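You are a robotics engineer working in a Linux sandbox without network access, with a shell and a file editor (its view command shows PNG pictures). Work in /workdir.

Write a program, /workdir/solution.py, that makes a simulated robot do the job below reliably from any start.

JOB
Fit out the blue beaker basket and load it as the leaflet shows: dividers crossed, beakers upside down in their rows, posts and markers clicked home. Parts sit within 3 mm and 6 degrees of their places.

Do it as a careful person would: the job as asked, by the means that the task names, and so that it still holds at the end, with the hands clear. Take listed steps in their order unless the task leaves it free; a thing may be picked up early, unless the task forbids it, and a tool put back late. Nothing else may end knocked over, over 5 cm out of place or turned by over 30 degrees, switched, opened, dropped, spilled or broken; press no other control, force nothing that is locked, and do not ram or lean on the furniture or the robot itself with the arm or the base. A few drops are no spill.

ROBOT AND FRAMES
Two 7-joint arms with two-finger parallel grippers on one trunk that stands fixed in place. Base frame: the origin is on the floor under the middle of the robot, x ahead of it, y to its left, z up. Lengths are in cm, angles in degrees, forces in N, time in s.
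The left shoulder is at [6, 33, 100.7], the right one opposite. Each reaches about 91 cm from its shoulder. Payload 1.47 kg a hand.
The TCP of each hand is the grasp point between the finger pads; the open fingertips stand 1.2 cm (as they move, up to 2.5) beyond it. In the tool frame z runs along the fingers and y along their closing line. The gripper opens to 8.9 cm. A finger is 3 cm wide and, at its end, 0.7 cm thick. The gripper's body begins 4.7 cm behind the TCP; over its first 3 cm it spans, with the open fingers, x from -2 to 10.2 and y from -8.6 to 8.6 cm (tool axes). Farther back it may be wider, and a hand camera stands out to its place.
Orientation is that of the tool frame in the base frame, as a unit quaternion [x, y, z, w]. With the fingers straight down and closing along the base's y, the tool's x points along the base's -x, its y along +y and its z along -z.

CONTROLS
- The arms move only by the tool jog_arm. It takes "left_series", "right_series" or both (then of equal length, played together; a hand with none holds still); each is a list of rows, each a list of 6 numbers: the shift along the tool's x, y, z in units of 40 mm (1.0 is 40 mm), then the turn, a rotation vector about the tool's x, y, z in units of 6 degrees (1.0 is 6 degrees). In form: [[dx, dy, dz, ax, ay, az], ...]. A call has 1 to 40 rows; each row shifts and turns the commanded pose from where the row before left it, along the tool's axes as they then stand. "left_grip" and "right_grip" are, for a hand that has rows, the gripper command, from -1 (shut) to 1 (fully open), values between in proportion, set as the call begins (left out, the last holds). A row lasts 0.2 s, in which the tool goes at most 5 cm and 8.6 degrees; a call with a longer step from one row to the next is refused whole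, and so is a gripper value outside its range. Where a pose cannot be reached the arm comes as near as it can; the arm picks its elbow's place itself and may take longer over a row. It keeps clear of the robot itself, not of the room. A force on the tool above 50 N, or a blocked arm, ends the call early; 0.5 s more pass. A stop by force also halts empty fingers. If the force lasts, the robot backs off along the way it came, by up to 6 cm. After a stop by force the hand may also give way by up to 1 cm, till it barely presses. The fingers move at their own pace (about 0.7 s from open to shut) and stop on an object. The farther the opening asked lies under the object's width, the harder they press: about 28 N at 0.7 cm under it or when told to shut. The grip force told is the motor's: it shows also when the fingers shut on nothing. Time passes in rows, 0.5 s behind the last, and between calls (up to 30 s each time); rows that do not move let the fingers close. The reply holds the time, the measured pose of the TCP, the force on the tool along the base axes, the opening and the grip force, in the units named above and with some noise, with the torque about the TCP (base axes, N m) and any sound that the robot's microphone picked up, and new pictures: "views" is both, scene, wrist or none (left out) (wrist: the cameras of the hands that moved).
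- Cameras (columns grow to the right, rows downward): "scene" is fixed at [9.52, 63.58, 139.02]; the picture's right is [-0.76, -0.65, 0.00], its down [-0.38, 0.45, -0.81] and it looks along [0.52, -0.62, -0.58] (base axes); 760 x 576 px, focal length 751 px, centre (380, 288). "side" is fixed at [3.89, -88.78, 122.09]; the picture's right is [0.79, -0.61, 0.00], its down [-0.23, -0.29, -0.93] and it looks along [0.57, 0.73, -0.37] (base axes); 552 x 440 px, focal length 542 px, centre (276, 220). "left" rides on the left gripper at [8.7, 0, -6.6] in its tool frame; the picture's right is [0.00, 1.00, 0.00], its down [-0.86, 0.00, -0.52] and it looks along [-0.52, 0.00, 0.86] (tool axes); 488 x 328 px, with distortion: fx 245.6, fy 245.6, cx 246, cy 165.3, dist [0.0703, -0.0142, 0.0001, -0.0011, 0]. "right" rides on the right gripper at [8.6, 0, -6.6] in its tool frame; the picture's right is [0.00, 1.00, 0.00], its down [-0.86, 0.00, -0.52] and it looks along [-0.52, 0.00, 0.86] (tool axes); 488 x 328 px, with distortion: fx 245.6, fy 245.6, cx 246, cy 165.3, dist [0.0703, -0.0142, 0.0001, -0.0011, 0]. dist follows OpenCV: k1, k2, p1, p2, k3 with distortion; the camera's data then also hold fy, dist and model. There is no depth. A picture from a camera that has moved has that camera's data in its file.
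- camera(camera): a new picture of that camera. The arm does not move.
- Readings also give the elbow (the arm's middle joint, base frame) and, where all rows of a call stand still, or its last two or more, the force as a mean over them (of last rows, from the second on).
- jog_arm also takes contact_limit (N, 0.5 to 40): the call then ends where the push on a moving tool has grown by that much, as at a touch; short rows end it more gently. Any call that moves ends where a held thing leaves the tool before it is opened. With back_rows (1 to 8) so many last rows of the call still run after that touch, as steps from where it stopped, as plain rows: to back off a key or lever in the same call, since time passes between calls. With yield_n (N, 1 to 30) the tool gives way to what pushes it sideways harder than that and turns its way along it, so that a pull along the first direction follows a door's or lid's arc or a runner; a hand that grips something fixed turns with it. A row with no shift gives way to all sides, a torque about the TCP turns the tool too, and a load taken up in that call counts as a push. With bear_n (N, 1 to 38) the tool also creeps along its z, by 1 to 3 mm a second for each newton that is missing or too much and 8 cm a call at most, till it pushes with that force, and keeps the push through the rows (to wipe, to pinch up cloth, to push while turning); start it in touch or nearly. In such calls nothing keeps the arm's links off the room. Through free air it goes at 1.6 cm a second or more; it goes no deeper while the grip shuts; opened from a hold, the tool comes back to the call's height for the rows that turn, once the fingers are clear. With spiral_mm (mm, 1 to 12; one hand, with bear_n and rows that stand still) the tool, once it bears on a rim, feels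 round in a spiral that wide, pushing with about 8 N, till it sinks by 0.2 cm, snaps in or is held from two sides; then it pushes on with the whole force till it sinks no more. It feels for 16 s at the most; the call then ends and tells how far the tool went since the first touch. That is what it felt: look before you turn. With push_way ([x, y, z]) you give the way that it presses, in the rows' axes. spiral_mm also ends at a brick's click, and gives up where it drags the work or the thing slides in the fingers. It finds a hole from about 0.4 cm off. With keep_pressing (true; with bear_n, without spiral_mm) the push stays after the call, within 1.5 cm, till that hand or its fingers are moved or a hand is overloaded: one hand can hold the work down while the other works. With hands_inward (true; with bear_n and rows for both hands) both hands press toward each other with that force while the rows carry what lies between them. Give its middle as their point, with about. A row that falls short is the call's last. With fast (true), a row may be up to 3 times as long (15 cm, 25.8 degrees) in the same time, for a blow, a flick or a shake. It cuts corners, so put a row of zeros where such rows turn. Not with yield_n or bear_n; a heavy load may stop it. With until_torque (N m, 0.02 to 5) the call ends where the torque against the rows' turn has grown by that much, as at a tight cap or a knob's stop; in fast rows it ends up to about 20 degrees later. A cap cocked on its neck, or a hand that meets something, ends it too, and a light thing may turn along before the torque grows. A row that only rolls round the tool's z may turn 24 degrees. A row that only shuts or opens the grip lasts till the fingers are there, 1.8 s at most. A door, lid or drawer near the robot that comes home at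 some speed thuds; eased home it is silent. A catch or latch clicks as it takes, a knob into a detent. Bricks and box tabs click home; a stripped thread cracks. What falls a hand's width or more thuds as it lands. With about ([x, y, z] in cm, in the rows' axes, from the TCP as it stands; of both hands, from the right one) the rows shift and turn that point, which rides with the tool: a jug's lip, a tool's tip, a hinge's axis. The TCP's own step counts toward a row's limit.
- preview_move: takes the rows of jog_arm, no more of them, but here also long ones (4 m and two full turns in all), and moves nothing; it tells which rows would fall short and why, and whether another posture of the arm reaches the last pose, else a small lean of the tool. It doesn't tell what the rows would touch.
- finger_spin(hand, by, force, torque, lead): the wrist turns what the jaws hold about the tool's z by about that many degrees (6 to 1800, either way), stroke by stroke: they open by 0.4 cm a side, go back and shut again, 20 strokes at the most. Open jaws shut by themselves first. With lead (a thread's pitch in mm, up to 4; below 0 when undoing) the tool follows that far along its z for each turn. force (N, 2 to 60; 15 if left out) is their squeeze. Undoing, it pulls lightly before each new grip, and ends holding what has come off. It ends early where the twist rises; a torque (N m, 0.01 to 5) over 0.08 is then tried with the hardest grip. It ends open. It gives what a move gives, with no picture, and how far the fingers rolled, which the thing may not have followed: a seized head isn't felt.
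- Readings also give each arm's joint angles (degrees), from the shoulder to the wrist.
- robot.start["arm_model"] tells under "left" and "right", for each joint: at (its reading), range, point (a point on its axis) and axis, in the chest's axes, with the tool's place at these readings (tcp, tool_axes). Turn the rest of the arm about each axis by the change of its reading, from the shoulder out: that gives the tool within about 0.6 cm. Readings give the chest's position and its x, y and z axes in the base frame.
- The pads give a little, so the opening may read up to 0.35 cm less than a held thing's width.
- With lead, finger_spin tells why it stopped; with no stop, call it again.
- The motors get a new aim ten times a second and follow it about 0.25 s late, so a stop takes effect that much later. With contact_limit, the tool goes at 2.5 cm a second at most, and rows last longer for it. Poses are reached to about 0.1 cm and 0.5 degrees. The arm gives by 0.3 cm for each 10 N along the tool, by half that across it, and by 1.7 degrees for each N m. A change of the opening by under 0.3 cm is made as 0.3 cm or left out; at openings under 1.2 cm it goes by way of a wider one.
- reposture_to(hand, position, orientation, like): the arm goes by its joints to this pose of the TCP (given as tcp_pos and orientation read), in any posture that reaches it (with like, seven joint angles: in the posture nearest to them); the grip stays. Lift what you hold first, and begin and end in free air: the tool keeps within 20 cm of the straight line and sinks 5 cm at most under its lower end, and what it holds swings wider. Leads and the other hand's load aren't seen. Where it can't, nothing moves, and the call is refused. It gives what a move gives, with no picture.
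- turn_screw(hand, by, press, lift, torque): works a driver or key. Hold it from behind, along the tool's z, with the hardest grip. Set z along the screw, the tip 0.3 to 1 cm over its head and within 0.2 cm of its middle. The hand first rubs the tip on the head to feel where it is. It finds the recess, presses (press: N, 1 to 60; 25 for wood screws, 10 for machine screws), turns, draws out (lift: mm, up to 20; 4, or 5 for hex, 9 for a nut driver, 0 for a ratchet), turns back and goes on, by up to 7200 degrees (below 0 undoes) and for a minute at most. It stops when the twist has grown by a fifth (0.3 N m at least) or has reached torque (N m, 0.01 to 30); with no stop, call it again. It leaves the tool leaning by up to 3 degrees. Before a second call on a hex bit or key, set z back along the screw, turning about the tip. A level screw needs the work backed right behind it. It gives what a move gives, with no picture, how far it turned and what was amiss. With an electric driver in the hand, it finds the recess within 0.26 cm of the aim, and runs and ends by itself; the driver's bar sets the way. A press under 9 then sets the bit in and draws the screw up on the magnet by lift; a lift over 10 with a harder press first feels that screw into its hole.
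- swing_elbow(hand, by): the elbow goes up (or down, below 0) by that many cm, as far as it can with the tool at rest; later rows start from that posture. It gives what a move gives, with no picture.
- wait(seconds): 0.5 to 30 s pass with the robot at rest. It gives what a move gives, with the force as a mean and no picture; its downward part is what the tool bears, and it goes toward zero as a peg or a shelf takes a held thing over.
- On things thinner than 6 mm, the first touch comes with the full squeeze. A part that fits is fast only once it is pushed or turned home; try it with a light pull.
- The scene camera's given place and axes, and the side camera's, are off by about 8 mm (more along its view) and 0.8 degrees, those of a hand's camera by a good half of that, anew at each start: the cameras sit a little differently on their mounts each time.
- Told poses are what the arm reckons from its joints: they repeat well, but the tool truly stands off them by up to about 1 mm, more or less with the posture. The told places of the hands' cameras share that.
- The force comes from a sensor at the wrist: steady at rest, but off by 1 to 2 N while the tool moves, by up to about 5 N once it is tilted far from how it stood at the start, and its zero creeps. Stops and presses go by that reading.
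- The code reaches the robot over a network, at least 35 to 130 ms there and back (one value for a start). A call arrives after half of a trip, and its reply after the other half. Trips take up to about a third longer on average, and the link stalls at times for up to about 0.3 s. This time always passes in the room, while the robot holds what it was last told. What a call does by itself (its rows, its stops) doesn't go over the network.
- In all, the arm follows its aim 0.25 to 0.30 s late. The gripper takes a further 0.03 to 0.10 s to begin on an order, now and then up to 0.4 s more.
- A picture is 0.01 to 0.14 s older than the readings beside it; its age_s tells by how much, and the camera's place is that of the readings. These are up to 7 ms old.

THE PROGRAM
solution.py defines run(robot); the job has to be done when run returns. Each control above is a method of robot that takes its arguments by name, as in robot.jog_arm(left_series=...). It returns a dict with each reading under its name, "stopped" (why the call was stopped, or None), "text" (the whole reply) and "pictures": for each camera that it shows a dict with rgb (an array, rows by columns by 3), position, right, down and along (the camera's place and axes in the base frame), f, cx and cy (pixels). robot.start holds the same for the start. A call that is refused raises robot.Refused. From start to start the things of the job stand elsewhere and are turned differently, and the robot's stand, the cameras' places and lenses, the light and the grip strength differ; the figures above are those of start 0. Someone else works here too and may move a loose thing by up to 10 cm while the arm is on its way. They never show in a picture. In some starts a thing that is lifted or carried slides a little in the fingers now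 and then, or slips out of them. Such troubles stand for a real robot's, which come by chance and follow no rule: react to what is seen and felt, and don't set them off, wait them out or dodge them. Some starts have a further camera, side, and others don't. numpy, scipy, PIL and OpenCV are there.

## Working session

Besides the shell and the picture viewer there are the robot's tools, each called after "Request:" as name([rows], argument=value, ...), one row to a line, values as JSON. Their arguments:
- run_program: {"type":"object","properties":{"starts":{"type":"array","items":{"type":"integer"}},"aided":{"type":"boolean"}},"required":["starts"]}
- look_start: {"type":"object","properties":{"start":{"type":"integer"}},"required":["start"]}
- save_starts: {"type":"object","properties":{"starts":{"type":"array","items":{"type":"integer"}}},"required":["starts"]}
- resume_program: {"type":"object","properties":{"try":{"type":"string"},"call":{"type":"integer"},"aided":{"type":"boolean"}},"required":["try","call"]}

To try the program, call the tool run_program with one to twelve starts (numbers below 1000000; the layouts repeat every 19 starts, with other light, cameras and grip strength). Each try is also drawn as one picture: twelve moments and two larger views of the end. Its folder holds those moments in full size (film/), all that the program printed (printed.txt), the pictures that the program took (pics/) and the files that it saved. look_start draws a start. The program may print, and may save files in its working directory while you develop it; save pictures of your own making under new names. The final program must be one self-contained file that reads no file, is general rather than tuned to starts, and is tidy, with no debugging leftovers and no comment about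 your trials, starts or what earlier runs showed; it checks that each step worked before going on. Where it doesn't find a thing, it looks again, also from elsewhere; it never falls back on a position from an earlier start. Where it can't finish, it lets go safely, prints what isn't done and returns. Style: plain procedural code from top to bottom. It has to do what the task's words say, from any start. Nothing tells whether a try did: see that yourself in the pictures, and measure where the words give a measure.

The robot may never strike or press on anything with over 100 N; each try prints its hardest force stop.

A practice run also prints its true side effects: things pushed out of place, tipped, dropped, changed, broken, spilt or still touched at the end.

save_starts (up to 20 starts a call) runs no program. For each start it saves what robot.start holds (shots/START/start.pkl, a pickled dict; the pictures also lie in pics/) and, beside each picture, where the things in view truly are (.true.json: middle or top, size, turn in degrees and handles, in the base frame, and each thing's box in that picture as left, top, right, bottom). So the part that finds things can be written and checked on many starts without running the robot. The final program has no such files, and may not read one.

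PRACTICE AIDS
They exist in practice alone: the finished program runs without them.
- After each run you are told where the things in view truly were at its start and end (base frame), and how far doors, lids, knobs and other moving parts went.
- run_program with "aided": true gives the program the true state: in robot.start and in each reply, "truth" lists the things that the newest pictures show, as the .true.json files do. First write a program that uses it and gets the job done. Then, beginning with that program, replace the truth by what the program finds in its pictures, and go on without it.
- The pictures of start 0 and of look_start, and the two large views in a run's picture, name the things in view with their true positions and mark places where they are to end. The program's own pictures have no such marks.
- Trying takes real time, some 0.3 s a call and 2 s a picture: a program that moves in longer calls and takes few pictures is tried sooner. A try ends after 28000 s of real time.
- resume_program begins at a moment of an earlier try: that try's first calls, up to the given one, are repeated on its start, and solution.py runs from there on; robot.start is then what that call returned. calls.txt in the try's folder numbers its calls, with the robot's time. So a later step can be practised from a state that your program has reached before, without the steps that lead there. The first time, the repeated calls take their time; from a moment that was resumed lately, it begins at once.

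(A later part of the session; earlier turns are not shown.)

```bash
cd /workdir; cat src/d_find.py
```

```text
# ---------------------------------------------------------------- finding things

# How high above the table the parts wait, on their rack, tray or holder.
REST = {"divider": 0.6, "beaker": 0.4, "post": 0.6, "marker": 0.2}
STANDS = {"divider": "rack", "beaker": "tray", "post": "holder"}
VOXEL = 0.6
BASKET_BLOCK = new_thing("basket", None, [box((-WALL_OUT, WALL_OUT), (-WALL_OUT, WALL_OUT), (0, WALL_TOP))])


def rough_basket(pictures):
    """Where the basket stands, to about a centimetre, anywhere in front of the robot."""
    pose = best_pose(BASKET_BLOCK, around(shift(55, 0, 74), 30, 2.0, range(-20, 21, 10), (-3, 0, 3)), pictures, [], 1.5)
    return best_pose(BASKET_BLOCK, around(pose, 3, 0.75, range(-9, 10, 3), range(-3, 4)), pictures, [], 0.9)


def basket_in(picture, guess):
    """The basket's pose as one picture alone shows it, and the quality of that match."""
    poses = around(guess, 3.0, 0.25, range(-4, 5, 2), (-1.5, -1, -0.5, 0, 0.5, 1, 1.5))
    scores = evidence(new_thing("basket", guess), poses, [picture], [], 0.2)
    tries = [new_thing("basket", pose) for pose in [guess] + peaks(poses, scores, 0.9, 6)]
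    marks = [fit(basket, [picture], [], (1, 1, 1, 1, 1, 2), (4, 3, 2, 2)) for basket in tries]
    return tries[np.argmax(marks)]["pose"], max(marks)


def balance_colours(job, basket, pictures):
    """Scale each camera's colours so that the table in front of the basket has its usual colour."""
    strip = apply(basket, list(itertools.product((-19, -18, -17, -16), (-11, -10, -4, -2, 0, 2, 4, 10, 11), (0,))))
    for camera in {picture["camera"] for picture in pictures}:
        seen = np.concatenate([colours_at(p, strip, "raw") for p in pictures if p["camera"] == camera])
        if np.isfinite(seen[:, 0]).sum() > 8:
            job["balance"][camera] = TABLE_RGB / np.nanmedian(seen, 0)


def seat_camera(job, hand, pictures):
    """Find where a hand's camera sits by the open fingertips, which show at the same place in all its pictures."""
    pad = opening(job, hand) / 2
    tips = new_thing("fingers", np.eye(4), [box((-1.4, 1.5), (side * pad, side * (pad + thick)), zs, 0.15) for side in (-1, 1)
                                            for thick, zs in ((0.76, (-0.6, 0.98)), (0.88, (-2.2, -0.6)))])
    views = [{**picture, "pose": job["mount"][hand], "own": []} for picture in pictures]
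    tips["pose"] = best_pose(tips, around(np.eye(4), 1.4, 0.2, (0,), np.arange(-1.8, 1.9, 0.2)), views, [], 0.2)
    match = fit(tips, views, [], (1, 1, 1, 0, 0, 0), (6, 3, 2, 2))
    job["mount"][hand] = inverse(tips["pose"]) @ job["mount"][hand]
    return match


def calibrate(job, sightings):
    """From the basket as it appears in pictures from several sides, find its true pose, and how each hand
    camera is turned about the fingertips. Also tells the worst mismatch, in standard errors."""
    first = shift(*sightings[0][1][:3, 3]) @ turn("z", heading(sightings[0][1]))

    def mismatch(x):
        basket = first @ nudge(np.r_[x[:3], 0, 0, x[3]])
        errors = [x[4:] / np.tile((0.03, 0.02, 0.03, 0.4, 0.4, 0.4), 2)]
        for picture, seen in sightings:
            step = nudge(x[4:].reshape(2, 6)[HANDS.index(picture["camera"])])
            corrected = picture["tool"] @ step @ inverse(picture["tool"]) @ seen
            errors.append(as_step(inverse(basket) @ corrected) / (0.06, 0.06, 0.06, 0.12, 0.12, 0.1))
        return np.concatenate(errors)

    x = least_squares(mismatch, np.zeros(16), loss="soft_l1", f_scale=2.0).x
    for hand, step in zip(HANDS, x[4:].reshape(2, 6)):
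        job["mount"][hand] = nudge(step) @ job["mount"][hand]
    return first @ nudge(np.r_[x[:3], 0, 0, x[3]]), np.abs(mismatch(x)[12:]).max()


def find_scenery(basket, pictures):
    """The table, the wall behind it and the leaflet, each looked for where it belongs beside the basket."""
    level = shift(*basket["pose"][:3, 3])
    table = new_thing("table", level @ shift(-22, 44, 0))
    fit(table, pictures, [basket], (3, 3, 0, 0, 0, 2), (20, 12, 6, 3, 2))
    page = new_thing("leaflet", table["pose"] @ shift(25, -59.5, 0), LEAFLET_PAGE)
    page["pose"] = best_pose(page, around(page["pose"], 8, 1.0, (-6, -3, 0, 3, 6)), pictures, [], 0.9)
    fit(page, pictures, [basket], (2, 2, 0, 0, 0, 2), (8, 5, 3, 2))
    return [table, new_thing("wall", table["pose"]), new_thing("leaflet", page["pose"])]


def on_table(job, step, rise):
    """Upright poses all over the table, at some height above it."""
    centre = job["table"]["pose"] @ shift(TABLE_DEPTH / 2, -TABLE_LENGTH / 2, rise)
    poses = around(centre, TABLE_LENGTH / 2, step)
    return poses[np.abs(apply(inverse(centre), poses[:, :3, 3])[:, 0]) < TABLE_DEPTH / 2]


def stand_under(parts):
    """The rack, tray or holder on which some parts wait in their rows."""
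    feet = np.array([part["pose"][:3, 3] for part in parts])
    steps = (feet[:, None] - feet) @ (1, 1j, 0)
    yaw = np.degrees(np.angle((steps[np.abs(steps) < 10] ** 4).sum())) / 4
    return new_thing(STANDS[family(parts[0]["kind"])], shift(*feet.mean(0)) @ turn("z", yaw))


def body_likeness(thing, pictures, things, image="rgb"):
    """How much of a thing's visible surface has its colour, or is rated high for it."""
    points = apply(thing["pose"], body_points(thing, 200))
    others = without(things, thing)
    seen = np.concatenate([colours_at(picture, points[~hidden(points, picture, others)], image) for picture in pictures])
    seen = seen[np.isfinite(seen[:, 0])]
    return float((likeness(thing["kind"], seen) if image == "rgb" else seen[:, 0]).sum() / (len(seen) + 5))


def search_upright(job, kind, pictures, count, least):
    """Look all over the table for parts of a kind that stand upright and aren't known yet. Up to `count` of them,
    with a mark of `least` or more, join the known things."""
    step, turning = (0.8, 5.0) if kind in DIVIDERS else (1.0, 0.0) if kind in BEAKERS else (0.5, 0.0)
    model = new_thing(kind, None, SHAPES[kind][:1])
    poses = on_table(job, step, REST[family(kind)])
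    solids = [thing for thing in job["things"] if thing["kind"] not in SCENERY + tuple(STANDS.values())]
    high = poses[:, :3, 3] + (0, 0, 0.8 * HEIGHT[kind])
    suits = np.array([likeness(kind, colours_at(picture, high)) for picture in pictures])
    poses = poses[(suits.max(0) > 0.7) & (gaps(poses[:, :3, 3] + (0, 0, 0.8), solids) > (2.0 if turning else 0.5))]
    if turning:
        poses = (poses[:, None] @ [turn("z", angle) for angle in np.arange(0, 180, turning)]).reshape(-1, 4, 4)
        for reach in (-10, 10):
            high = (poses @ (reach, 0, 0.8 * HEIGHT[kind], 1))[:, :3]
            poses = poses[np.max([likeness(kind, colours_at(picture, high)) for picture in pictures], 0) > 0.7]
    scores = evidence(model, poses, pictures, job["things"], 0.75 * step)
    tries = []
    for pose in peaks(poses, scores, 2.0, 2 * count + 4):
        near = around(pose, step, step / 3, np.unique((-0.4 * turning, 0, 0.4 * turning)))
        thing = {**model, "pose": best_pose(model, near, pictures, job["things"], 0.3)}
        match = fit(thing, pictures, job["things"], (1, 1, 0.3 if kind in MARKERS else 0.05, 0, 0, turning))
        tries.append((match * body_likeness(thing, pictures, job["things"]), thing))
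    found = []
    for mark, thing in sorted(tries, key=lambda pair: -pair[0]):
        inside = apply(thing["pose"], skin(thing["shape"]) * (0.9, 0.5, 0.8) + (0, 0, 0.8))
        if len(found) < count and mark > least and gaps(inside, solids + found).min() > (1.0 if turning else 0.0):
            found.append(new_thing(kind, thing["pose"]))
    job["things"] += found
    return found


def rate_pixels(job, kind, picture):
    """Rate each pixel of a picture by how well it suits a kind of part; lower where a known thing explains it."""
    rows, columns = picture["rgb"].shape[:2]
    pixels = np.stack(np.meshgrid(np.arange(1.0, columns, 3), np.arange(1.0, rows, 3)), -1)
    lens = np.c_[np.diag(np.r_[picture["focal"], 0])[:, :2], np.r_[picture["centre"], 1]]
    flat = cv2.undistortPoints(pixels.reshape(-1, 1, 2), lens, np.array(picture["dist"], float))[:, 0]
    rays, eye = np.c_[flat, np.ones(len(flat))] @ picture["pose"][:3, :3].T, picture["pose"][:3, 3]
    ends = eye + rays * (job["level"] - eye[2]) / np.minimum(rays[:, 2:], -0.1)

    def spread(mask):
        mask = cv2.dilate(mask.reshape(pixels.shape[:2]).astype(np.float32), np.ones((2, 2)))
        return cv2.resize(mask, (columns, rows))

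    off_table = spread(gaps(ends - (0, 0, 1), [job["table"]]) > 0)
    explained = np.maximum(likeness("table", picture["rgb"]), off_table)
    for known in {thing["kind"] for thing in job["things"]} - set(SCENERY):
        covered = hidden(ends, {**picture, "own": []}, [thing for thing in job["things"] if thing["kind"] == known])
        explained = np.maximum(explained, spread(covered) * likeness(known, picture["rgb"]))
    picture["rating"] = np.dstack([likeness(kind, picture["rgb"]) * (1 - 0.6 * explained)] * 3).astype(np.float32)


def rate_space(job, pictures, near, radius):
    """A grid of points over the table, and for each how well the pictures that show it agree on a high rating.
    Points that are far from `near` count for less, and those inside known things count against."""
    axes = np.arange(-1.5, TABLE_DEPTH + 2, VOXEL), np.arange(-TABLE_LENGTH - 1.5, 2, VOXEL), np.arange(-0.9, 19, VOXEL)
    grid = apply(job["table"]["pose"], np.stack(np.meshgrid(*axes, indexing="ij"), -1))
    points = grid.reshape(-1, 3)
    nearness = 1 / (1 + (np.linalg.norm(points[:, :2] - near[:2], axis=1) / radius) ** 6)
    close = np.flatnonzero(nearness > 0.1)
    ratings = np.array([colours_at(picture, points[close], "rating")[:, 0] for picture in pictures])
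    likely = (ratings > 0.5).sum(0) > 1
    shown = np.array([np.isfinite(rating[likely]) & ~hidden(points[close[likely]], picture, job["things"])
                      for rating, picture in zip(ratings, pictures)])
    votes = np.zeros(len(points))
    votes[close[likely]] = ((np.nansum(ratings[:, likely] * shown, 0) + 0.3) / (shown.sum(0) + 1)) ** 2
    votes[close[gaps(points[close], job["things"], 0.1) < -0.35]] = -1
    return grid, (votes * nearness).reshape(grid.shape[:-1])


def jostle(poses, centre, count, distance, angle, chance):
    """Some poses, and for each several more that are shifted and turned a little about the part's middle."""
    steps = nudge(chance.normal(size=(count * len(poses), 6)) * np.r_[[distance] * 3, angle])
    return np.r_[poses, np.repeat(poses, count, 0) @ shift(*centre) @ steps @ shift(*-centre)]


def best_of_each_spot(poses, centre, scores, each, count):
    """The best poses, but only a few of those that put the part's middle at about the same spot."""
    order = np.argsort(-scores)
    spots = np.unique(np.round(apply_each(poses[order], centre[None])[:, 0] / 2.5), axis=0, return_inverse=True)[1].ravel()
    by_spot = np.argsort(spots, kind="stable")
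    rank = np.empty(len(spots), int)
    rank[by_spot] = np.arange(len(spots)) - np.searchsorted(spots[by_spot], spots[by_spot])
    return poses[order[rank < each][:count]]


def search_fallen(job, kind, pictures, near, radius):
    """Look for a part that may lie in any way: first where its colour fills enough space, then where its
    outline shows. Gives the candidates, each with a mark, the best first."""
    model, chance = new_thing(kind, None), job["chance"]
    body, centre = body_points(model, 40), middle(model)
    angles = np.array((12.0, 3.0, 3.0) if kind in DIVIDERS else (9.0, 9.0, 0.0))
    for picture in pictures:
        rate_pixels(job, kind, picture)
    grid, votes = rate_space(job, pictures, near, radius)
    to_grid = np.diag([1 / VOXEL] * 3 + [1]) @ inverse(shift(*grid[0, 0, 0]) @ turn("z", heading(job["table"]["pose"])))

    def filling(poses):
        cells = np.clip(np.round(apply_each(to_grid @ poses, body)).astype(int), 0, np.array(votes.shape) - 1)
        return votes[cells[..., 0], cells[..., 1], cells[..., 2]].mean(1)

    weights = np.maximum(votes, 1e-3).ravel() ** 3
    poses = np.tile(np.eye(4), (60000, 1, 1))
    poses[:, :3, :3] = Rotation.random(len(poses), chance).as_matrix()
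    poses[:, :3, 3] = (chance.choice(grid.reshape(-1, 3), len(poses), p=weights / weights.sum())
                       - np.einsum("nij,nj->ni", poses[:, :3, :3], chance.choice(body, len(poses))))
    for size in (2.0, 1.3, 0.8):
        poses = jostle(best_of_each_spot(poses, centre, filling(poses), 60, 3000), centre, 10, 0.5 * size, angles * size, chance)
    poses = best_of_each_spot(poses, centre, filling(poses), 150, 3000)
    for probe, each, count in ((0.6, 15, 120), (0.45, 10, 70), (0.3, 6, 40), (0.25, 3, 0)):
        scores = evidence(model, poses, pictures, job["things"], probe) * np.clip(filling(poses) + 0.3, 0, 0.8)
        poses = best_of_each_spot(poses, centre, scores, each, count or 8)
        poses = jostle(poses, centre, 12, 0.7 * probe, angles * probe * 1.5, chance) if count else poses
    tries = []
    for pose, flip in itertools.product(poses, (np.eye(4), upside_down(kind))):
        thing = new_thing(kind, pose @ flip)
        match = fit(thing, pictures, job["things"], np.r_[1, 1, 1, angles], (6, 4, 3, 2, 2), thing["pose"] @ shift(*centre))
        if gaps(apply(thing["pose"], body), job["things"]).min() > -0.5:
            tries.append((match * body_likeness(thing, pictures, job["things"], "rating"), thing))
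    return sorted(tries, key=lambda pair: -pair[0])


def slots_shown(divider, pictures, things):
    """How clearly some pictures show a divider's slots where its pose has them; below 0 if they show none."""
    heights = (3.6, 4.2, 4.8) if divider["kind"] == "white divider" else (0.6, 1.2, 1.8)
    spots = np.array(list(itertools.product((-GROOVE, GROOVE), (-0.25, 0.25), heights)))
    lines = apply(divider["pose"], spots[:, None] + np.outer((-0.75, 0.75, -0.3, -0.15, 0, 0.15, 0.3), (1, 0, 0)))
    total = 0.0
    for picture in pictures:
        seen = colours_at(picture, lines)
        shown = ~hidden(lines.reshape(-1, 3), picture, things + [divider]).reshape(len(lines), -1).any(1)
        ridge = np.minimum(contrast(seen[:, 2:], seen[:, :1]), contrast(seen[:, 2:], seen[:, 1:2])).max(1)
        total += (np.sqrt(ridge) - 0.3)[shown & np.isfinite(seen).all((1, 2))].sum()
    return total


def hole_shown(marker, picture, things):
    """Above 0 if the marker's end that faces a camera is dark in its middle, or plain, just as its pose has it."""
    facing = unit(apply(inverse(marker["pose"]), picture["pose"][:3, 3]) - middle(marker))[2]
    circle = np.array([(np.cos(angle), np.sin(angle), 0) for angle in np.arange(12) * np.pi / 6])
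    points = apply(marker["pose"], np.r_[0.2 * circle, 0.68 * circle] + (0, 0, HEIGHT[marker["kind"]] * (facing > 0)))
    seen = colours_at(picture, points).mean(1)
    if not np.isfinite(seen).all() or hidden(points, picture, things).any():
        return 0.0
    darkness = np.clip(1 - np.median(seen[:12]) / np.median(seen[12:]), 0.08, 0.45)
    return (0.16 - darkness) * np.sign(facing) * np.clip(4 * abs(facing) - 0.4, 0, 1)


def marker_mark(marker, pose, pictures, things):
    """How well some close pictures, each by itself, show a marker turned as in a pose."""
    marks = []
    for picture in pictures:
        trial = {**marker, "pose": pose}
        marks.append(fit(trial, [picture], things, (0.15, 0.15, 0.1, 0, 0, 0), (4, 2)) + hole_shown(trial, picture, things))
    return np.mean(marks)


def resting_poses(marker):
    """A marker where it is, standing on either end or lying in any direction."""
    ways = [(0, 0), (180, 0)] + [(90, yaw) for yaw in range(0, 360, 15)]
    return [shift(*position(marker)) @ turn("z", yaw) @ turn("y", tip) @ shift(*-middle(marker)) for tip, yaw in ways]


def settle(thing, pictures, things):
    """The outline of a divider or a marker leaves open which way it lies: its openings tell that."""
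    poses = [thing["pose"], thing["pose"] @ upside_down(thing["kind"])]
    if thing["kind"] in DIVIDERS:
        thing["pose"] = max(poses, key=lambda pose: slots_shown({**thing, "pose": pose}, pictures, things))
    elif thing["kind"] in MARKERS:
        poses += resting_poses(thing)
        marks = np.array([marker_mark(thing, pose, pictures, things) for pose in poses])
        marks[:2] -= 0.1
        thing["pose"] = poses[marks.argmax()]
        fit(thing, pictures, things, (0.3, 0.3, 0.3, 0, 0, 3), (4, 3, 2))
```

```bash
cd /workdir; cat src/e_plan.py
```

```text
# ---------------------------------------------------------------- planning grips

# How high above its place a part is held for a last look, and how far off the hand stops before it takes one.
HOVER = {"divider": 6.8, "beaker": 6.8, "post": 4.0, "marker": 4.0}
APPROACH = 6.5
# For round parts: how far from an end the fingers cross the axis, how far their tips reach beyond it, and how far
# they may stand to one side of it. The first of each is the best.
ROUND_GRIPS = {"beaker": ((1.8, 0.9), (0.9,), ()),
               "post": ((2.8, 1.2), (1.1, 0.5, 0.0), (-0.5, 0.5)),
               "marker": ((0.7, 0.4), (0.7, 0.35, 0.0), (-0.35, 0.35, -0.7, 0.7))}


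def places():
    """What goes where in the basket's frame, in the leaflet's order."""
    wanted = [("white divider", shift(x, 0, FLOOR) @ turn("z", 90)) for x in (GROOVE, -GROOVE)]
    wanted += [("yellow divider", shift(0, y, FLOOR)) for y in (-GROOVE, GROOVE)]
    wanted += [(kind, shift(x, y, FLOOR)) for kind, x in zip(BEAKERS, (CELL, 0, -CELL)) for y in (-CELL, 0, CELL)]
    wanted += [("post", shift(x, y, POST_FOOT)) for x in (SOCKET, -SOCKET) for y in (-SOCKET, SOCKET)]
    wanted += [(kind, shift(STUD_X, y, TAB_TOP)) for kind, y in zip(MARKERS, (-STUD_Y, STUD_Y))]
    return [{"kind": kind, "pose": pose, "thing": None, "tries": 0} for kind, pose in wanted]


def round_holds(kind):
    """Ways to take a round part across its axis: the pose of the point between the fingertips, a cost,
    and whether the part can be put into the basket so."""
    depths, beyonds, asides = ROUND_GRIPS[family(kind)]
    top = HEIGHT[kind]
    heights = {top - depths[0]: 0, top - depths[1]: 0.9, top / 2: 0.3, depths[0]: 0.4, depths[1]: 1.0}
    for pitch, height, (rank, beyond) in itertools.product(range(-180, 180, 5), heights, enumerate(beyonds)):
        placing = abs(pitch) <= 60 and height >= top / 2
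        if placing and (rank == 0 or abs(pitch) >= 30) or pitch % 15 == 0:
            for aside in (0,) + (asides if abs(pitch) <= 45 and rank == 0 and height > top / 2 else ()):
                tips = shift(aside, 0, height) @ pointing(0, pitch) @ shift(z=beyond)
                yield tips, heights[height] + 0.5 * rank + 0.7 * abs(aside), placing


def divider_holds(kind):
    """Ways to take a divider, told as for a round part: by its faces over any edge, or by its two long edges."""
    top = HEIGHT[kind]
    edges = [(shift(x, 0, top), abs(x) / 3, abs(x) <= 2) for x in (0, -2, 2, -6.5, 6.5, -9.5, 9.5)]
    edges += [(upside_down(kind) @ shift(x, 0, top), 0.3 + abs(x) / 8, False) for x in (0, -3.5, 3.5, -7, 7, -10, 10)]
    edges += [(shift(12.03 * way, 0, top / 2) @ turn("y", 90 * way), 1.5, False) for way in (-1, 1)]
    for (edge, cost, placing), (depth, shallow) in itertools.product(edges, ((3.0, 0), (1.2, 0.9), (0.2, 2.0))):
        for pitch in range(-45, 46, 5 if placing else 15):
            yield edge @ shift(z=-depth) @ pointing(0, pitch) @ shift(z=1.1), cost + shallow, placing and depth > 1
    for x, side, pitch, beyond in itertools.product((0, -3.5, 3.5, -7, 7, -10, 10), (-90, 90), range(-40, 41, 20), (1.3, 0.45)):
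        yield shift(x, 0, top / 2) @ turn("x", side) @ pointing(0, pitch) @ shift(z=beyond), 1.5 - beyond / 2, False


@functools.cache
def grips(kind):
    """All the ways to take a part. Each has the tool's pose in the part's frame, and the fingers' widths."""
    found = []
    for tips, cost, placing in (divider_holds if kind in DIVIDERS else round_holds)(kind):
        local = apply(inverse(tips), part_skin(kind))
        between = local[(np.abs(local[:, 0]) < 1.4) & (local[:, 2] < 0)]
        width = round(2 * np.abs(between[:, 1]).max(), 1)
        pose = tips @ shift(z=-fingertips(width))
        if between[:, 2].min() > -6.0 and clearances([pose], PALM_SKIN, [new_thing(kind, np.eye(4))])[0] > 0.6:
            found.append({"pose": pose, "width": width, "open": round(max(width + 1.3, 2.2), 1), "cost": cost, "placing": placing})
    return found


@functools.cache
def twists(kind, step=10):
    """The turns about its own axis that leave a part as it was."""
    return np.array([turn("z", angle) for angle in range(0, 360, 180 if kind in DIVIDERS else step)])


def backed(tools, by):
    """Tool poses drawn back from what they grip: as nearly straight up as open fingers can slide along it."""
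    tools = np.array(tools)
    closing = tools[..., :3, 1]
    way = (0, 0, 1) - closing * closing[..., 2:] - 2 * np.abs(closing[..., 2:]) * tools[..., :3, 2]
    tools[..., :3, 3] += by * unit(way)
    return tools


def tilt_cost(tools):
    tilt = apart(tools[..., :3, 2], np.array((0, 0, -1)))
    return np.where(tilt < 62, 0.5 * (tilt / 28) ** 2, np.inf)


def stances(job, hand, thing, poses, grip, things, tight=False):
    """The ways for a hand to come to a grip on a part that has one of some poses, and to go again. If it is `tight`,
    the fingertips may touch what it lies on. Gives the part's pose turned to suit each, its cost, and the wrist's roll."""
    poses = (np.asarray(poses)[:, None] @ twists(thing["kind"])).reshape(-1, 4, 4)
    tools = poses @ grip["pose"]
    lever = poses[:, :3, :3] @ (middle(thing) - apply(grip["pose"], (0, 0, fingertips(grip["width"]) - 1)))
    costs = (tilt_cost(tools) + 0.15 * np.linalg.norm(lever[:, :2], axis=1)
             + np.maximum(arm_cost(job, hand, tools), arm_cost(job, hand, backed(tools, APPROACH))))
    for failed in job["failed"]:
        costs += 4 * ((np.linalg.norm(tools[:, :3, 3] - failed[:3, 3], axis=1) < 1.5) & (np.abs(tools[:, :3, 1] @ failed[:3, 1]) > 0.9))
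    points, room = hand_skin(grip["open"]), np.full(len(tools), 9.0)
    first, least = (0.4, 0.08) if tight else (0, 0.25)
    for some, back, rise in [(points[::9], first, 0)] + [(points, back, 0) for back in (first, 1.5, 3.5, APPROACH)] + [(points, APPROACH, 3)]:
        left = np.isfinite(costs) & (room > least)
        if left.any():
            room[left] = np.minimum(room[left], clearances(raised(backed(tools[left], back), rise), some, things, 1.3))
    costs = costs + np.where(room > least, np.maximum(1.3 - room, 0) ** 2, np.inf)
    usable = np.isfinite(costs)
    return poses[usable], costs[usable], arm_strain(job, hand, tools)[3][usable]


def least_tilt_cost(kind, poses, grip):
    return tilt_cost(np.asarray(poses)[:, None] @ twists(kind) @ grip["pose"]).min()


def ways_to_take(job, hand, thing, grip, things):
    """The stances for taking a part as it lies; they are kept until the next step of the work."""
    key = hand, id(grip), thing["pose"].tobytes(), len(things)
    if key not in job["stances"]:
        job["stances"][key] = stances(job, hand, thing, [thing["pose"]], grip, without(things, thing), "fallen" in thing)
    return job["stances"][key]


def plan_move(job, choices, goals, things, hands=HANDS, placing=True):
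    """The best way for one hand to take one of some parts and set it down at one of some poses, or None."""
    best, kind = {"cost": np.inf}, choices[0]["kind"]
    at_goal = things if len(choices) > 1 else without(things, choices[0])
    bounds = [(grip["cost"] + least_tilt_cost(kind, [thing["pose"] for thing in choices], grip), least_tilt_cost(kind, goals, grip), grip)
              for grip in grips(kind) if grip["placing"] or not placing]
    for (to_take, to_put, grip), hand in itertools.product(sorted(bounds, key=lambda bound: bound[0] + bound[1]), hands):
        if to_take + to_put + 0.5 >= best["cost"]:
            break
        if len(choices) == 1 and not len(ways_to_take(job, hand, choices[0], grip, things)[0]):
            continue
        ends, end_costs, end_rolls = stances(job, hand, choices[0], goals, grip, at_goal, not placing)
        for thing in choices if len(ends) and to_take + end_costs.min() < best["cost"] else ():
            starts, start_costs, rolls = ways_to_take(job, hand, thing, grip, things)
            costs = (grip["cost"] + (start_costs + np.abs(rolls - present_roll(job, hand)) / 900)[:, None] + end_costs
                     + np.abs(rolls[:, None] - end_rolls) / 400 + np.linalg.norm(ends[:, :3, 3] - position(thing), axis=1) / 100)
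            if costs.size and costs.min() < best["cost"]:
                first, last = np.unravel_index(costs.argmin(), costs.shape)
                best = {"cost": costs.min(), "hand": hand, "thing": thing, "grip": grip, "start": starts[first], "end": ends[last]}
    return best if np.isfinite(best["cost"]) else None


def picks(job, thing, things):
    """All the ways to pick a part up, the best first."""
    found = []
    for grip, hand in itertools.product(grips(thing["kind"]), HANDS):
        if np.isfinite(least_tilt_cost(thing["kind"], [thing["pose"]], grip)):
            starts, costs, _ = ways_to_take(job, hand, thing, grip, things)
            if len(costs):
                found.append({"cost": grip["cost"] + costs.min(), "hand": hand, "thing": thing, "grip": grip,
                              "start": starts[costs.argmin()]})
    return sorted(found, key=lambda pick: pick["cost"])


def finishing_grips(job, hand, thing, goal):
    """The best grips with which a hand can put a part into its place, each with the whole cost of that."""
    found = []
    for grip in grips(thing["kind"]):
        if grip["placing"] and least_tilt_cost(thing["kind"], [goal], grip) < 1.4:
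            costs = stances(job, hand, thing, [goal], grip, without(job["things"], thing))[1]
            if len(costs):
                found.append((grip["cost"] + costs.min(), grip))
    return sorted(found, key=lambda pair: pair[0])[:40]


def second_grips(kind, held, width, offers):
    """Of some grips and their costs, those that the other hand can take on a part while the first holds it with the
    tool's pose `held` in the part's frame. Gives each with its pose turned to suit, the best first."""
    giver, found = [hand_at(held, width)], []
    for cost, grip in offers:
        tools = twists(kind, 30) @ grip["pose"]
        angles = apart(tools[:, :3, 2], held[:3, 2])
        room = np.where(np.abs(angles - 90) < 26, 9.0, 0)
        for step, ahead, away in ((9, 0, 0), (1, 0, 0), (1, 2, 0), (1, 4.5, 0), (1, 0, 2), (1, 0, 4.5)):
            left = room > 0.6
            if left.any():
                moved = shift(*(away * held[:3, 2])) @ tools[left] @ shift(z=-ahead)
                room[left] = np.minimum(room[left], clearances(moved, hand_skin(grip["open"])[::step], giver))
        costs = cost + 2 * np.maximum(1.6 - room, 0) ** 2 + ((angles - 85) / 25) ** 2
        found += [(costs[k], {**grip, "pose": tools[k]}) for k in np.flatnonzero(room > 0.6)]
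    return sorted(found, key=lambda pair: pair[0])


def meetings(job, thing, tools):
    """Poses low over the table at which both hands can hold a part, given their poses in its frame; the best first."""
    left, right = (tools[hand][:3, 2] for hand in HANDS)
    up, side = -unit(left + right), unit(right - left)
    frame = shift(*(tools["left"][:3, 3] + tools["right"][:3, 3]) / 2)
    frame[:3, :3] = np.c_[np.cross(side, up), side, up]
    choices = np.array(list(itertools.product((9, 15, 21), (-24, -12, 0, 12, 24), (7, 10, 13, 16, 19, 23), (-30, 0, 30), (0, -15))))
    poses = np.array([shift(job["table"]["pose"][0, 3] + x, y, job["level"] + z) @ turn("z", yaw) @ turn("y", pitch)
                      for x, y, z, yaw, pitch in choices]) @ inverse(frame)
    costs = choices[:, 2] / 6 + np.abs(choices[:, 3]) / 60 + np.abs(choices[:, 4]) / 30 + np.abs(choices[:, 0] - 15) / 12
    for hand in HANDS:
        costs += tilt_cost(poses @ tools[hand]) / 3
        costs += np.maximum(*(arm_cost(job, hand, poses @ tools[hand] @ shift(z=-back)) for back in (0, APPROACH)))
    points = np.concatenate([apply(tools[hand], hand_skin(6.0)[::3]) for hand in HANDS] + [part_skin(thing["kind"])[::3]])
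    for k in np.argsort(costs)[:np.isfinite(costs).sum()]:
        if clearances([poses[k]], points, without(job["things"], thing))[0] > 2.2:
            yield poses[k]


def plan_pass(job, hand, thing, held, width, finishing, twice):
    """A grip for the other hand on a part that this one holds, with which it can put the part into its place or,
    with `twice`, hand it back for that. Gives the cost and the grip, or None."""
    kind = thing["kind"]
    offers = [(grip["cost"], grip) for grip in grips(kind) if grip["cost"] < 1.3][::3] if twice else finishing[other(hand)]
    for cost, grip in second_grips(kind, held, width, offers)[:12]:
        if next(meetings(job, thing, {hand: held, other(hand): grip["pose"]}), None) is not None:
            if not twice or plan_pass(job, other(hand), thing, grip["pose"], grip["open"], finishing, False):
                return cost, grip
    return None


def plan_relay(job, thing, goal):
    """A way to pick a part up from which it can be passed from hand to hand and then put into its place, or None."""
    ways, best = picks(job, thing, job["things"]), {"cost": np.inf}
    finishing = {hand: finishing_grips(job, hand, thing, goal) for hand in HANDS if ways}
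    for twice, count in ((False, 30), (True, 5)):
        for way in [way for way in ways if finishing[way["hand"] if twice else other(way["hand"])]][:count]:
            if way["cost"] + 5 * twice < best["cost"]:
                passed = plan_pass(job, way["hand"], thing, way["grip"]["pose"], way["grip"]["open"], finishing, twice)
                if passed and way["cost"] + passed[0] + 5 * twice < best["cost"]:
                    best = {**way, "cost": way["cost"] + passed[0] + 5 * twice, "finishing": finishing}
    return best if np.isfinite(best["cost"]) else None


def spots(job, thing):
    """Some free level places on the tray and the table for a part to stand on, the most open ones first."""
    poses = on_table(job, 2.5, 0)
    inset = apply(inverse(job["table"]["pose"]), poses[:, :3, 3])
    poses = poses[(inset[:, 0] > 4) & (np.abs(inset[:, 1] + TABLE_LENGTH / 2) < TABLE_LENGTH / 2 - 7)]
    for tray in [thing for thing in job["things"] if thing["kind"] == "tray"]:
        poses = np.r_[poses, [tray["pose"] @ shift(x, y) for x in (-9, 0, 9) for y in (-8.2, 0, 8.2)]]
    others, radius = without(job["things"], thing), max(thing["shape"][0]["high"][0] + 0.4, 2.5)
    column = skin([revolved([(radius, 0.2), (radius + 1, 4), (radius + 1, 10)], sides=12)], 1.5)
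    poses = poses[clearances(poses, column, others) > 0.1]
    openness = np.minimum(gaps(poses[:, :3, 3] + (0, 0, 5), without(others, job["table"]), 12), 12)
    to_edge = np.minimum(apply(inverse(job["table"]["pose"]), poses[:, :3, 3])[:, 0], 10)
    return peaks(poses, 20 + openness + to_edge - np.linalg.norm(poses[:, :3, 3] - position(thing), axis=1) / 8, 7, 10)


def plan_aside(job, thing, goal=None, later=None):
    """A way to stand a beaker or a marker on a free spot. If there is a goal, it has to be able to go there from that
    spot, among the things as they are or as they will be `later`."""
    free = spots(job, thing) if thing["kind"] in BEAKERS + MARKERS else []
    for _ in range(3):
        plan = plan_move(job, [thing], free, job["things"], placing=False) if free else None
        if not plan or goal is None:
            return plan
        if plan_move(job, [new_thing(thing["kind"], plan["end"])], [goal], without(later or job["things"], thing)):
            return plan
        free = [spot for spot in free if np.linalg.norm(spot[:3, 3] - plan["end"][:3, 3]) > 9]
    return None


def plan_laying(job, thing):
    """A way to lay a round part on its side on an open spot, with its top toward the robot."""
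    radius = thing["shape"][0]["high"][0]
    goals = [shift(*spot[:3, 3]) @ shift(z=radius) @ turn("z", yaw) @ turn("y", 90) @ shift(*-middle(thing))
             for spot in spots(job, thing)[:3] for yaw in (150, 180, 210)]
    return plan_move(job, [thing], goals, job["things"], placing=False) if goals and thing["kind"] not in DIVIDERS else None
```

```bash
cd /workdir; cat src/f_look.py
```

```text
# ---------------------------------------------------------------- looking about

# Views of a hand's camera: the point that it faces, told from the basket's middle, its distance, yaw and pitch.
BASKET_VIEWS = {"right": ((0, 0, 36, -25, -10), (0, 0, 28, -15, 15), (0, 0, 33, -130, -5)),
                "left": ((0, 0, 36, 0, -10), (0, 0, 28, 10, 15), (0, 0, 33, 110, -5))}
TABLE_VIEWS = {"left": ((-2, 28, 40, 95, -10), (-8, 24, 40, 25, -10), (8, 24, 36, 25, 0)),
               "right": ((-4, -33, 36, -100, -5), (-5, -34, 36, -35, 0))}
OVERVIEWS = {"right": ((0, 0, 38, -25, -10), (0, 0, 36, -130, -5)), "left": ((0, 0, 38, 10, -10), (0, 0, 36, 110, -5))}


def look_about(job, views, swing=0, above=TALLEST):
    """Take pictures from some views, keeping above anything unknown that may stand on the table."""
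    pictures = []
    blanket = new_thing("blanket", shift(z=job["level"]), [box((0, 150), (-150, 150), (-9, above))])
    job["things"].append(blanket)
    for hand in views:
        park(job, other(hand))
        for x, y, distance, yaw, pitch in views[hand]:
            go_and_face(job, hand, job["centre"] + (x, y, 0), distance, yaw + swing, pitch)
            pictures.append(snap(job, hand))
    job["things"] = without(job["things"], blanket)
    return pictures


def look_around(job, point, distance, swing=0, above=TALLEST):
    """Take pictures of a point on the table from several sides."""
    x, y = point[:2] - job["centre"][:2]
    near, far = HANDS if point[1] > 0 else HANDS[::-1]
    side = 1 if near == "left" else -1
    views = {far: [(x, y, distance, -30 * side, 0)] if abs(point[1]) < 25 else [],
             near: [(x, y, distance, yaw * side, pitch) for yaw, pitch in ((-70, 0), (25, -15), (115, 0))]}
    return look_about(job, views, swing, above)


def measure_basket(job, pictures, guess):
    """Calibrate the hand cameras on the basket. Gives its pose, or None if the pictures don't agree on one."""
    balance_colours(job, guess, pictures)
    for picture in pictures:
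        develop(job, picture)
    for hand in HANDS:
        seat_camera(job, hand, [picture for picture in pictures if picture["camera"] == hand])
    sightings = []
    for picture in pictures:
        develop(job, picture)
        basket = new_thing("basket", guess)
        match = fit(basket, [picture], [], (1, 1, 1, 1, 1, 2), (6, 4, 3, 2, 2)) if sightings else 0
        pose, match = (basket["pose"], match) if match > 0.75 else basket_in(picture, guess)
        if match > 0.7:
            sightings.append((picture, pose))
            guess = pose
    if len(sightings) < 5:
        return None
    pose, mismatch = calibrate(job, sightings)
    for picture in pictures:
        develop(job, picture)
    return pose if mismatch < 8 else None


def survey(job):
    """Find the basket, the scenery and the parts. Tells whether the basket was found."""
    pictures = [new_picture(job, camera, shot) for camera, shot in job["robot"].start["pictures"].items()]
    for attempt in range(4):
        guess = rough_basket(pictures)
        job["centre"], job["level"] = guess[:3, 3], guess[2, 3]
        table = shift(*job["centre"]) @ shift(-24, 44, 0)
        job["things"] = [new_thing("wall", table), new_thing("leaflet", table @ shift(25, -57, 0))]
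        if attempt == 0:
            park(job, "left", 50)
            park(job, "right", 300)
        pictures = look_about(job, BASKET_VIEWS, 15 * attempt)
        pose = measure_basket(job, pictures, guess)
        if pose is not None:
            job["basket"] = new_thing("basket", pose)
            job["centre"], job["level"] = pose[:3, 3].copy(), pose[2, 3]
            pictures += look_about(job, TABLE_VIEWS)
            job["things"] = [job["basket"]] + find_scenery(job["basket"], pictures)
            job["table"] = job["things"][1]
            for kind in PARTS:
                search_upright(job, kind, pictures, missing(job, kind), 0.3)
            groups = [[thing for thing in loose(job) if family(thing["kind"]) == name] for name in STANDS]
            job["things"] += [stand_under(group) for group in groups if len(group) > 1]
            return True
        pictures = pictures[-2:] + [snap(job, "scene")]
    return False


def loose(job, kind=None):
    """The known parts that aren't in their places yet."""
    fitted = [place["thing"] for place in job["places"]]
    return [thing for thing in without(job["things"], *fitted) if thing["kind"] in PARTS and kind in (None, thing["kind"])]


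def missing(job, kind):
    """How many parts of a kind have not been found."""
    return sum(place["kind"] == kind for place in job["places"]) - sum(thing["kind"] == kind for thing in job["things"])


def vacate(job, thing):
    for place in job["places"]:
        if place["thing"] is thing:
            place["thing"] = None


def forget(job, thing):
    vacate(job, thing)
    job["things"] = without(job["things"], thing)
    job["last seen"][thing["kind"]] = position(thing)


def goal_of(job, place):
    return job["basket"]["pose"] @ place["pose"]


def misplacement(job, thing, place):
    """How far a part's middle is from its place, and by how much it is turned out of it."""
    goal = goal_of(job, place)
    angles = [apart(goal[:3, 2], thing["pose"][:3, 2])]
    if thing["kind"] in DIVIDERS:
        angles.append(90 - abs(90 - apart(goal[:3, 0], thing["pose"][:3, 0])))
    return np.linalg.norm(position(thing) - apply(goal, middle(thing))), max(angles)


def set_basket(job, pose):
    """The basket has a new pose, and so has all that is in it."""
    move = pose @ inverse(job["basket"]["pose"])
    for thing in [job["basket"]] + [place["thing"] for place in job["places"] if place["thing"] is not None]:
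        thing["pose"] = move @ thing["pose"]


def follow_basket(job, pictures):
    """Bring the basket's pose up to date from some pictures. Tells whether they show it about where it was."""
    others = without(job["things"], job["basket"])
    basket = dict(job["basket"])
    match = fit(basket, pictures, others, (0.5, 0.5, 0, 0, 0, 1), (6, 4, 2, 2))
    rim = quality(new_thing("basket", basket["pose"], basket["shape"][GRID_BARS:]), pictures, others)
    if match + rim < 0.8 or rim < 0.4:
        return False
    set_basket(job, basket["pose"])
    return True


def find_basket_again(job, pictures):
    """Look for the basket within a hand's length of where it was. Tells whether it was found."""
    if not follow_basket(job, pictures):
        pose = best_pose(BASKET_BLOCK, around(job["basket"]["pose"], 14, 1.0, range(-40, 41, 5)), pictures, [], 0.9)
        model = new_thing("basket", pose)
        poses = around(pose, 2.5, 0.25, range(-4, 5, 2))
        tries = [new_thing("basket", pose) for pose in peaks(poses, evidence(model, poses, pictures, [], 0.2), 0.9, 6)]
        marks = [fit(basket, pictures, [], (1, 1, 0, 0, 0, 2), (4, 3, 2, 2)) for basket in tries]
        if marks:
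            set_basket(job, tries[np.argmax(marks)]["pose"])
    return follow_basket(job, pictures)


def check_known(job, pictures):
    """Measure anew the parts that a knock can move, and forget those that are no longer where they were."""
    movable = loose(job) + [place["thing"] for place in job["places"] if place["thing"] and place["kind"] in BEAKERS]
    for thing in movable:
        others, trial = without(job["things"], thing), dict(thing)
        if sum(len(outline(thing, picture, others)[0]) > 12 for picture in pictures) > 1:
            spread = (0.4, 0.4, 0.03, 0, 0, 1.0) if "fallen" not in thing else (0.3, 0.3, 0.2, 2, 2, 2)
            if fit(trial, pictures, others, spread, (6, 4, 2, 2)) * body_likeness(trial, pictures, others) < 0.3:
                forget(job, thing)
            else:
                thing["pose"] = trial["pose"]


def check_beakers(job):
    """A beaker fills a place if it stands well within the limits there."""
    for place in job["places"]:
        if place["kind"] in BEAKERS:
            limit = 0.2 if place["thing"] is None and place["tries"] < 3 else 0.26
            place["thing"] = next((thing for thing in job["things"] if thing["kind"] == place["kind"]
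                                   and np.all(np.less(misplacement(job, thing, place), (limit, 4)))), None)


def find_fallen(job, kind, pictures, radius):
    """Search some pictures for a part that has fallen, and make sure of it from close by. Tells whether it was found."""
    tried = []
    for mark, thing in search_fallen(job, kind, pictures, job["last seen"].get(kind, job["centre"]), radius):
        spot = position(thing)
        if mark > 0.15 and len(tried) < 2 and all(np.linalg.norm(spot - earlier) > 6 for earlier in tried):
            tried.append(spot)
            top = apply(thing["pose"], part_skin(kind))[:, 2].max() - job["level"]
            distance = {"divider": 30, "marker": 17}.get(family(kind), 23) + spot[2] - job["level"]
            close = look_around(job, spot, distance, 45, top + 1)
            views = close + [picture for picture in pictures if len(outline(thing, picture, job["things"])[0]) > 12][:3]
            for mark, found in search_fallen(job, kind, views, spot, HEIGHT[kind] + (10 if kind in DIVIDERS else 2))[:1]:
                if mark > 0.37:
                    settle(found, close, job["things"])
                    standing = kind not in DIVIDERS and lean(found["pose"]) < 6
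                    found["pose"] = shift(*position(found) - middle(found)) if standing else found["pose"]
                    job["things"].append({**found, "fallen": True})
                    return True
    return False


def look_again(job, near, swing=0):
    """Things aren't where they were: look for them near a point, and then all over the table."""
    pictures = look_about(job, OVERVIEWS, swing, 16)
    find_basket_again(job, pictures)
    pictures = look_around(job, near, 36, swing, 16) + pictures
    for radius in (22, 200):
        if radius > 100:
            pictures += look_about(job, TABLE_VIEWS, swing, 16)
        check_known(job, pictures)
        for kind in PARTS:
            if missing(job, kind) and kind not in MARKERS:
                search_upright(job, kind, pictures, missing(job, kind), 0.5)
        for kind in PARTS:
            while missing(job, kind) and find_fallen(job, kind, pictures, radius):
                pass
        if not any(missing(job, kind) for kind in PARTS):
            break
    check_beakers(job)
```

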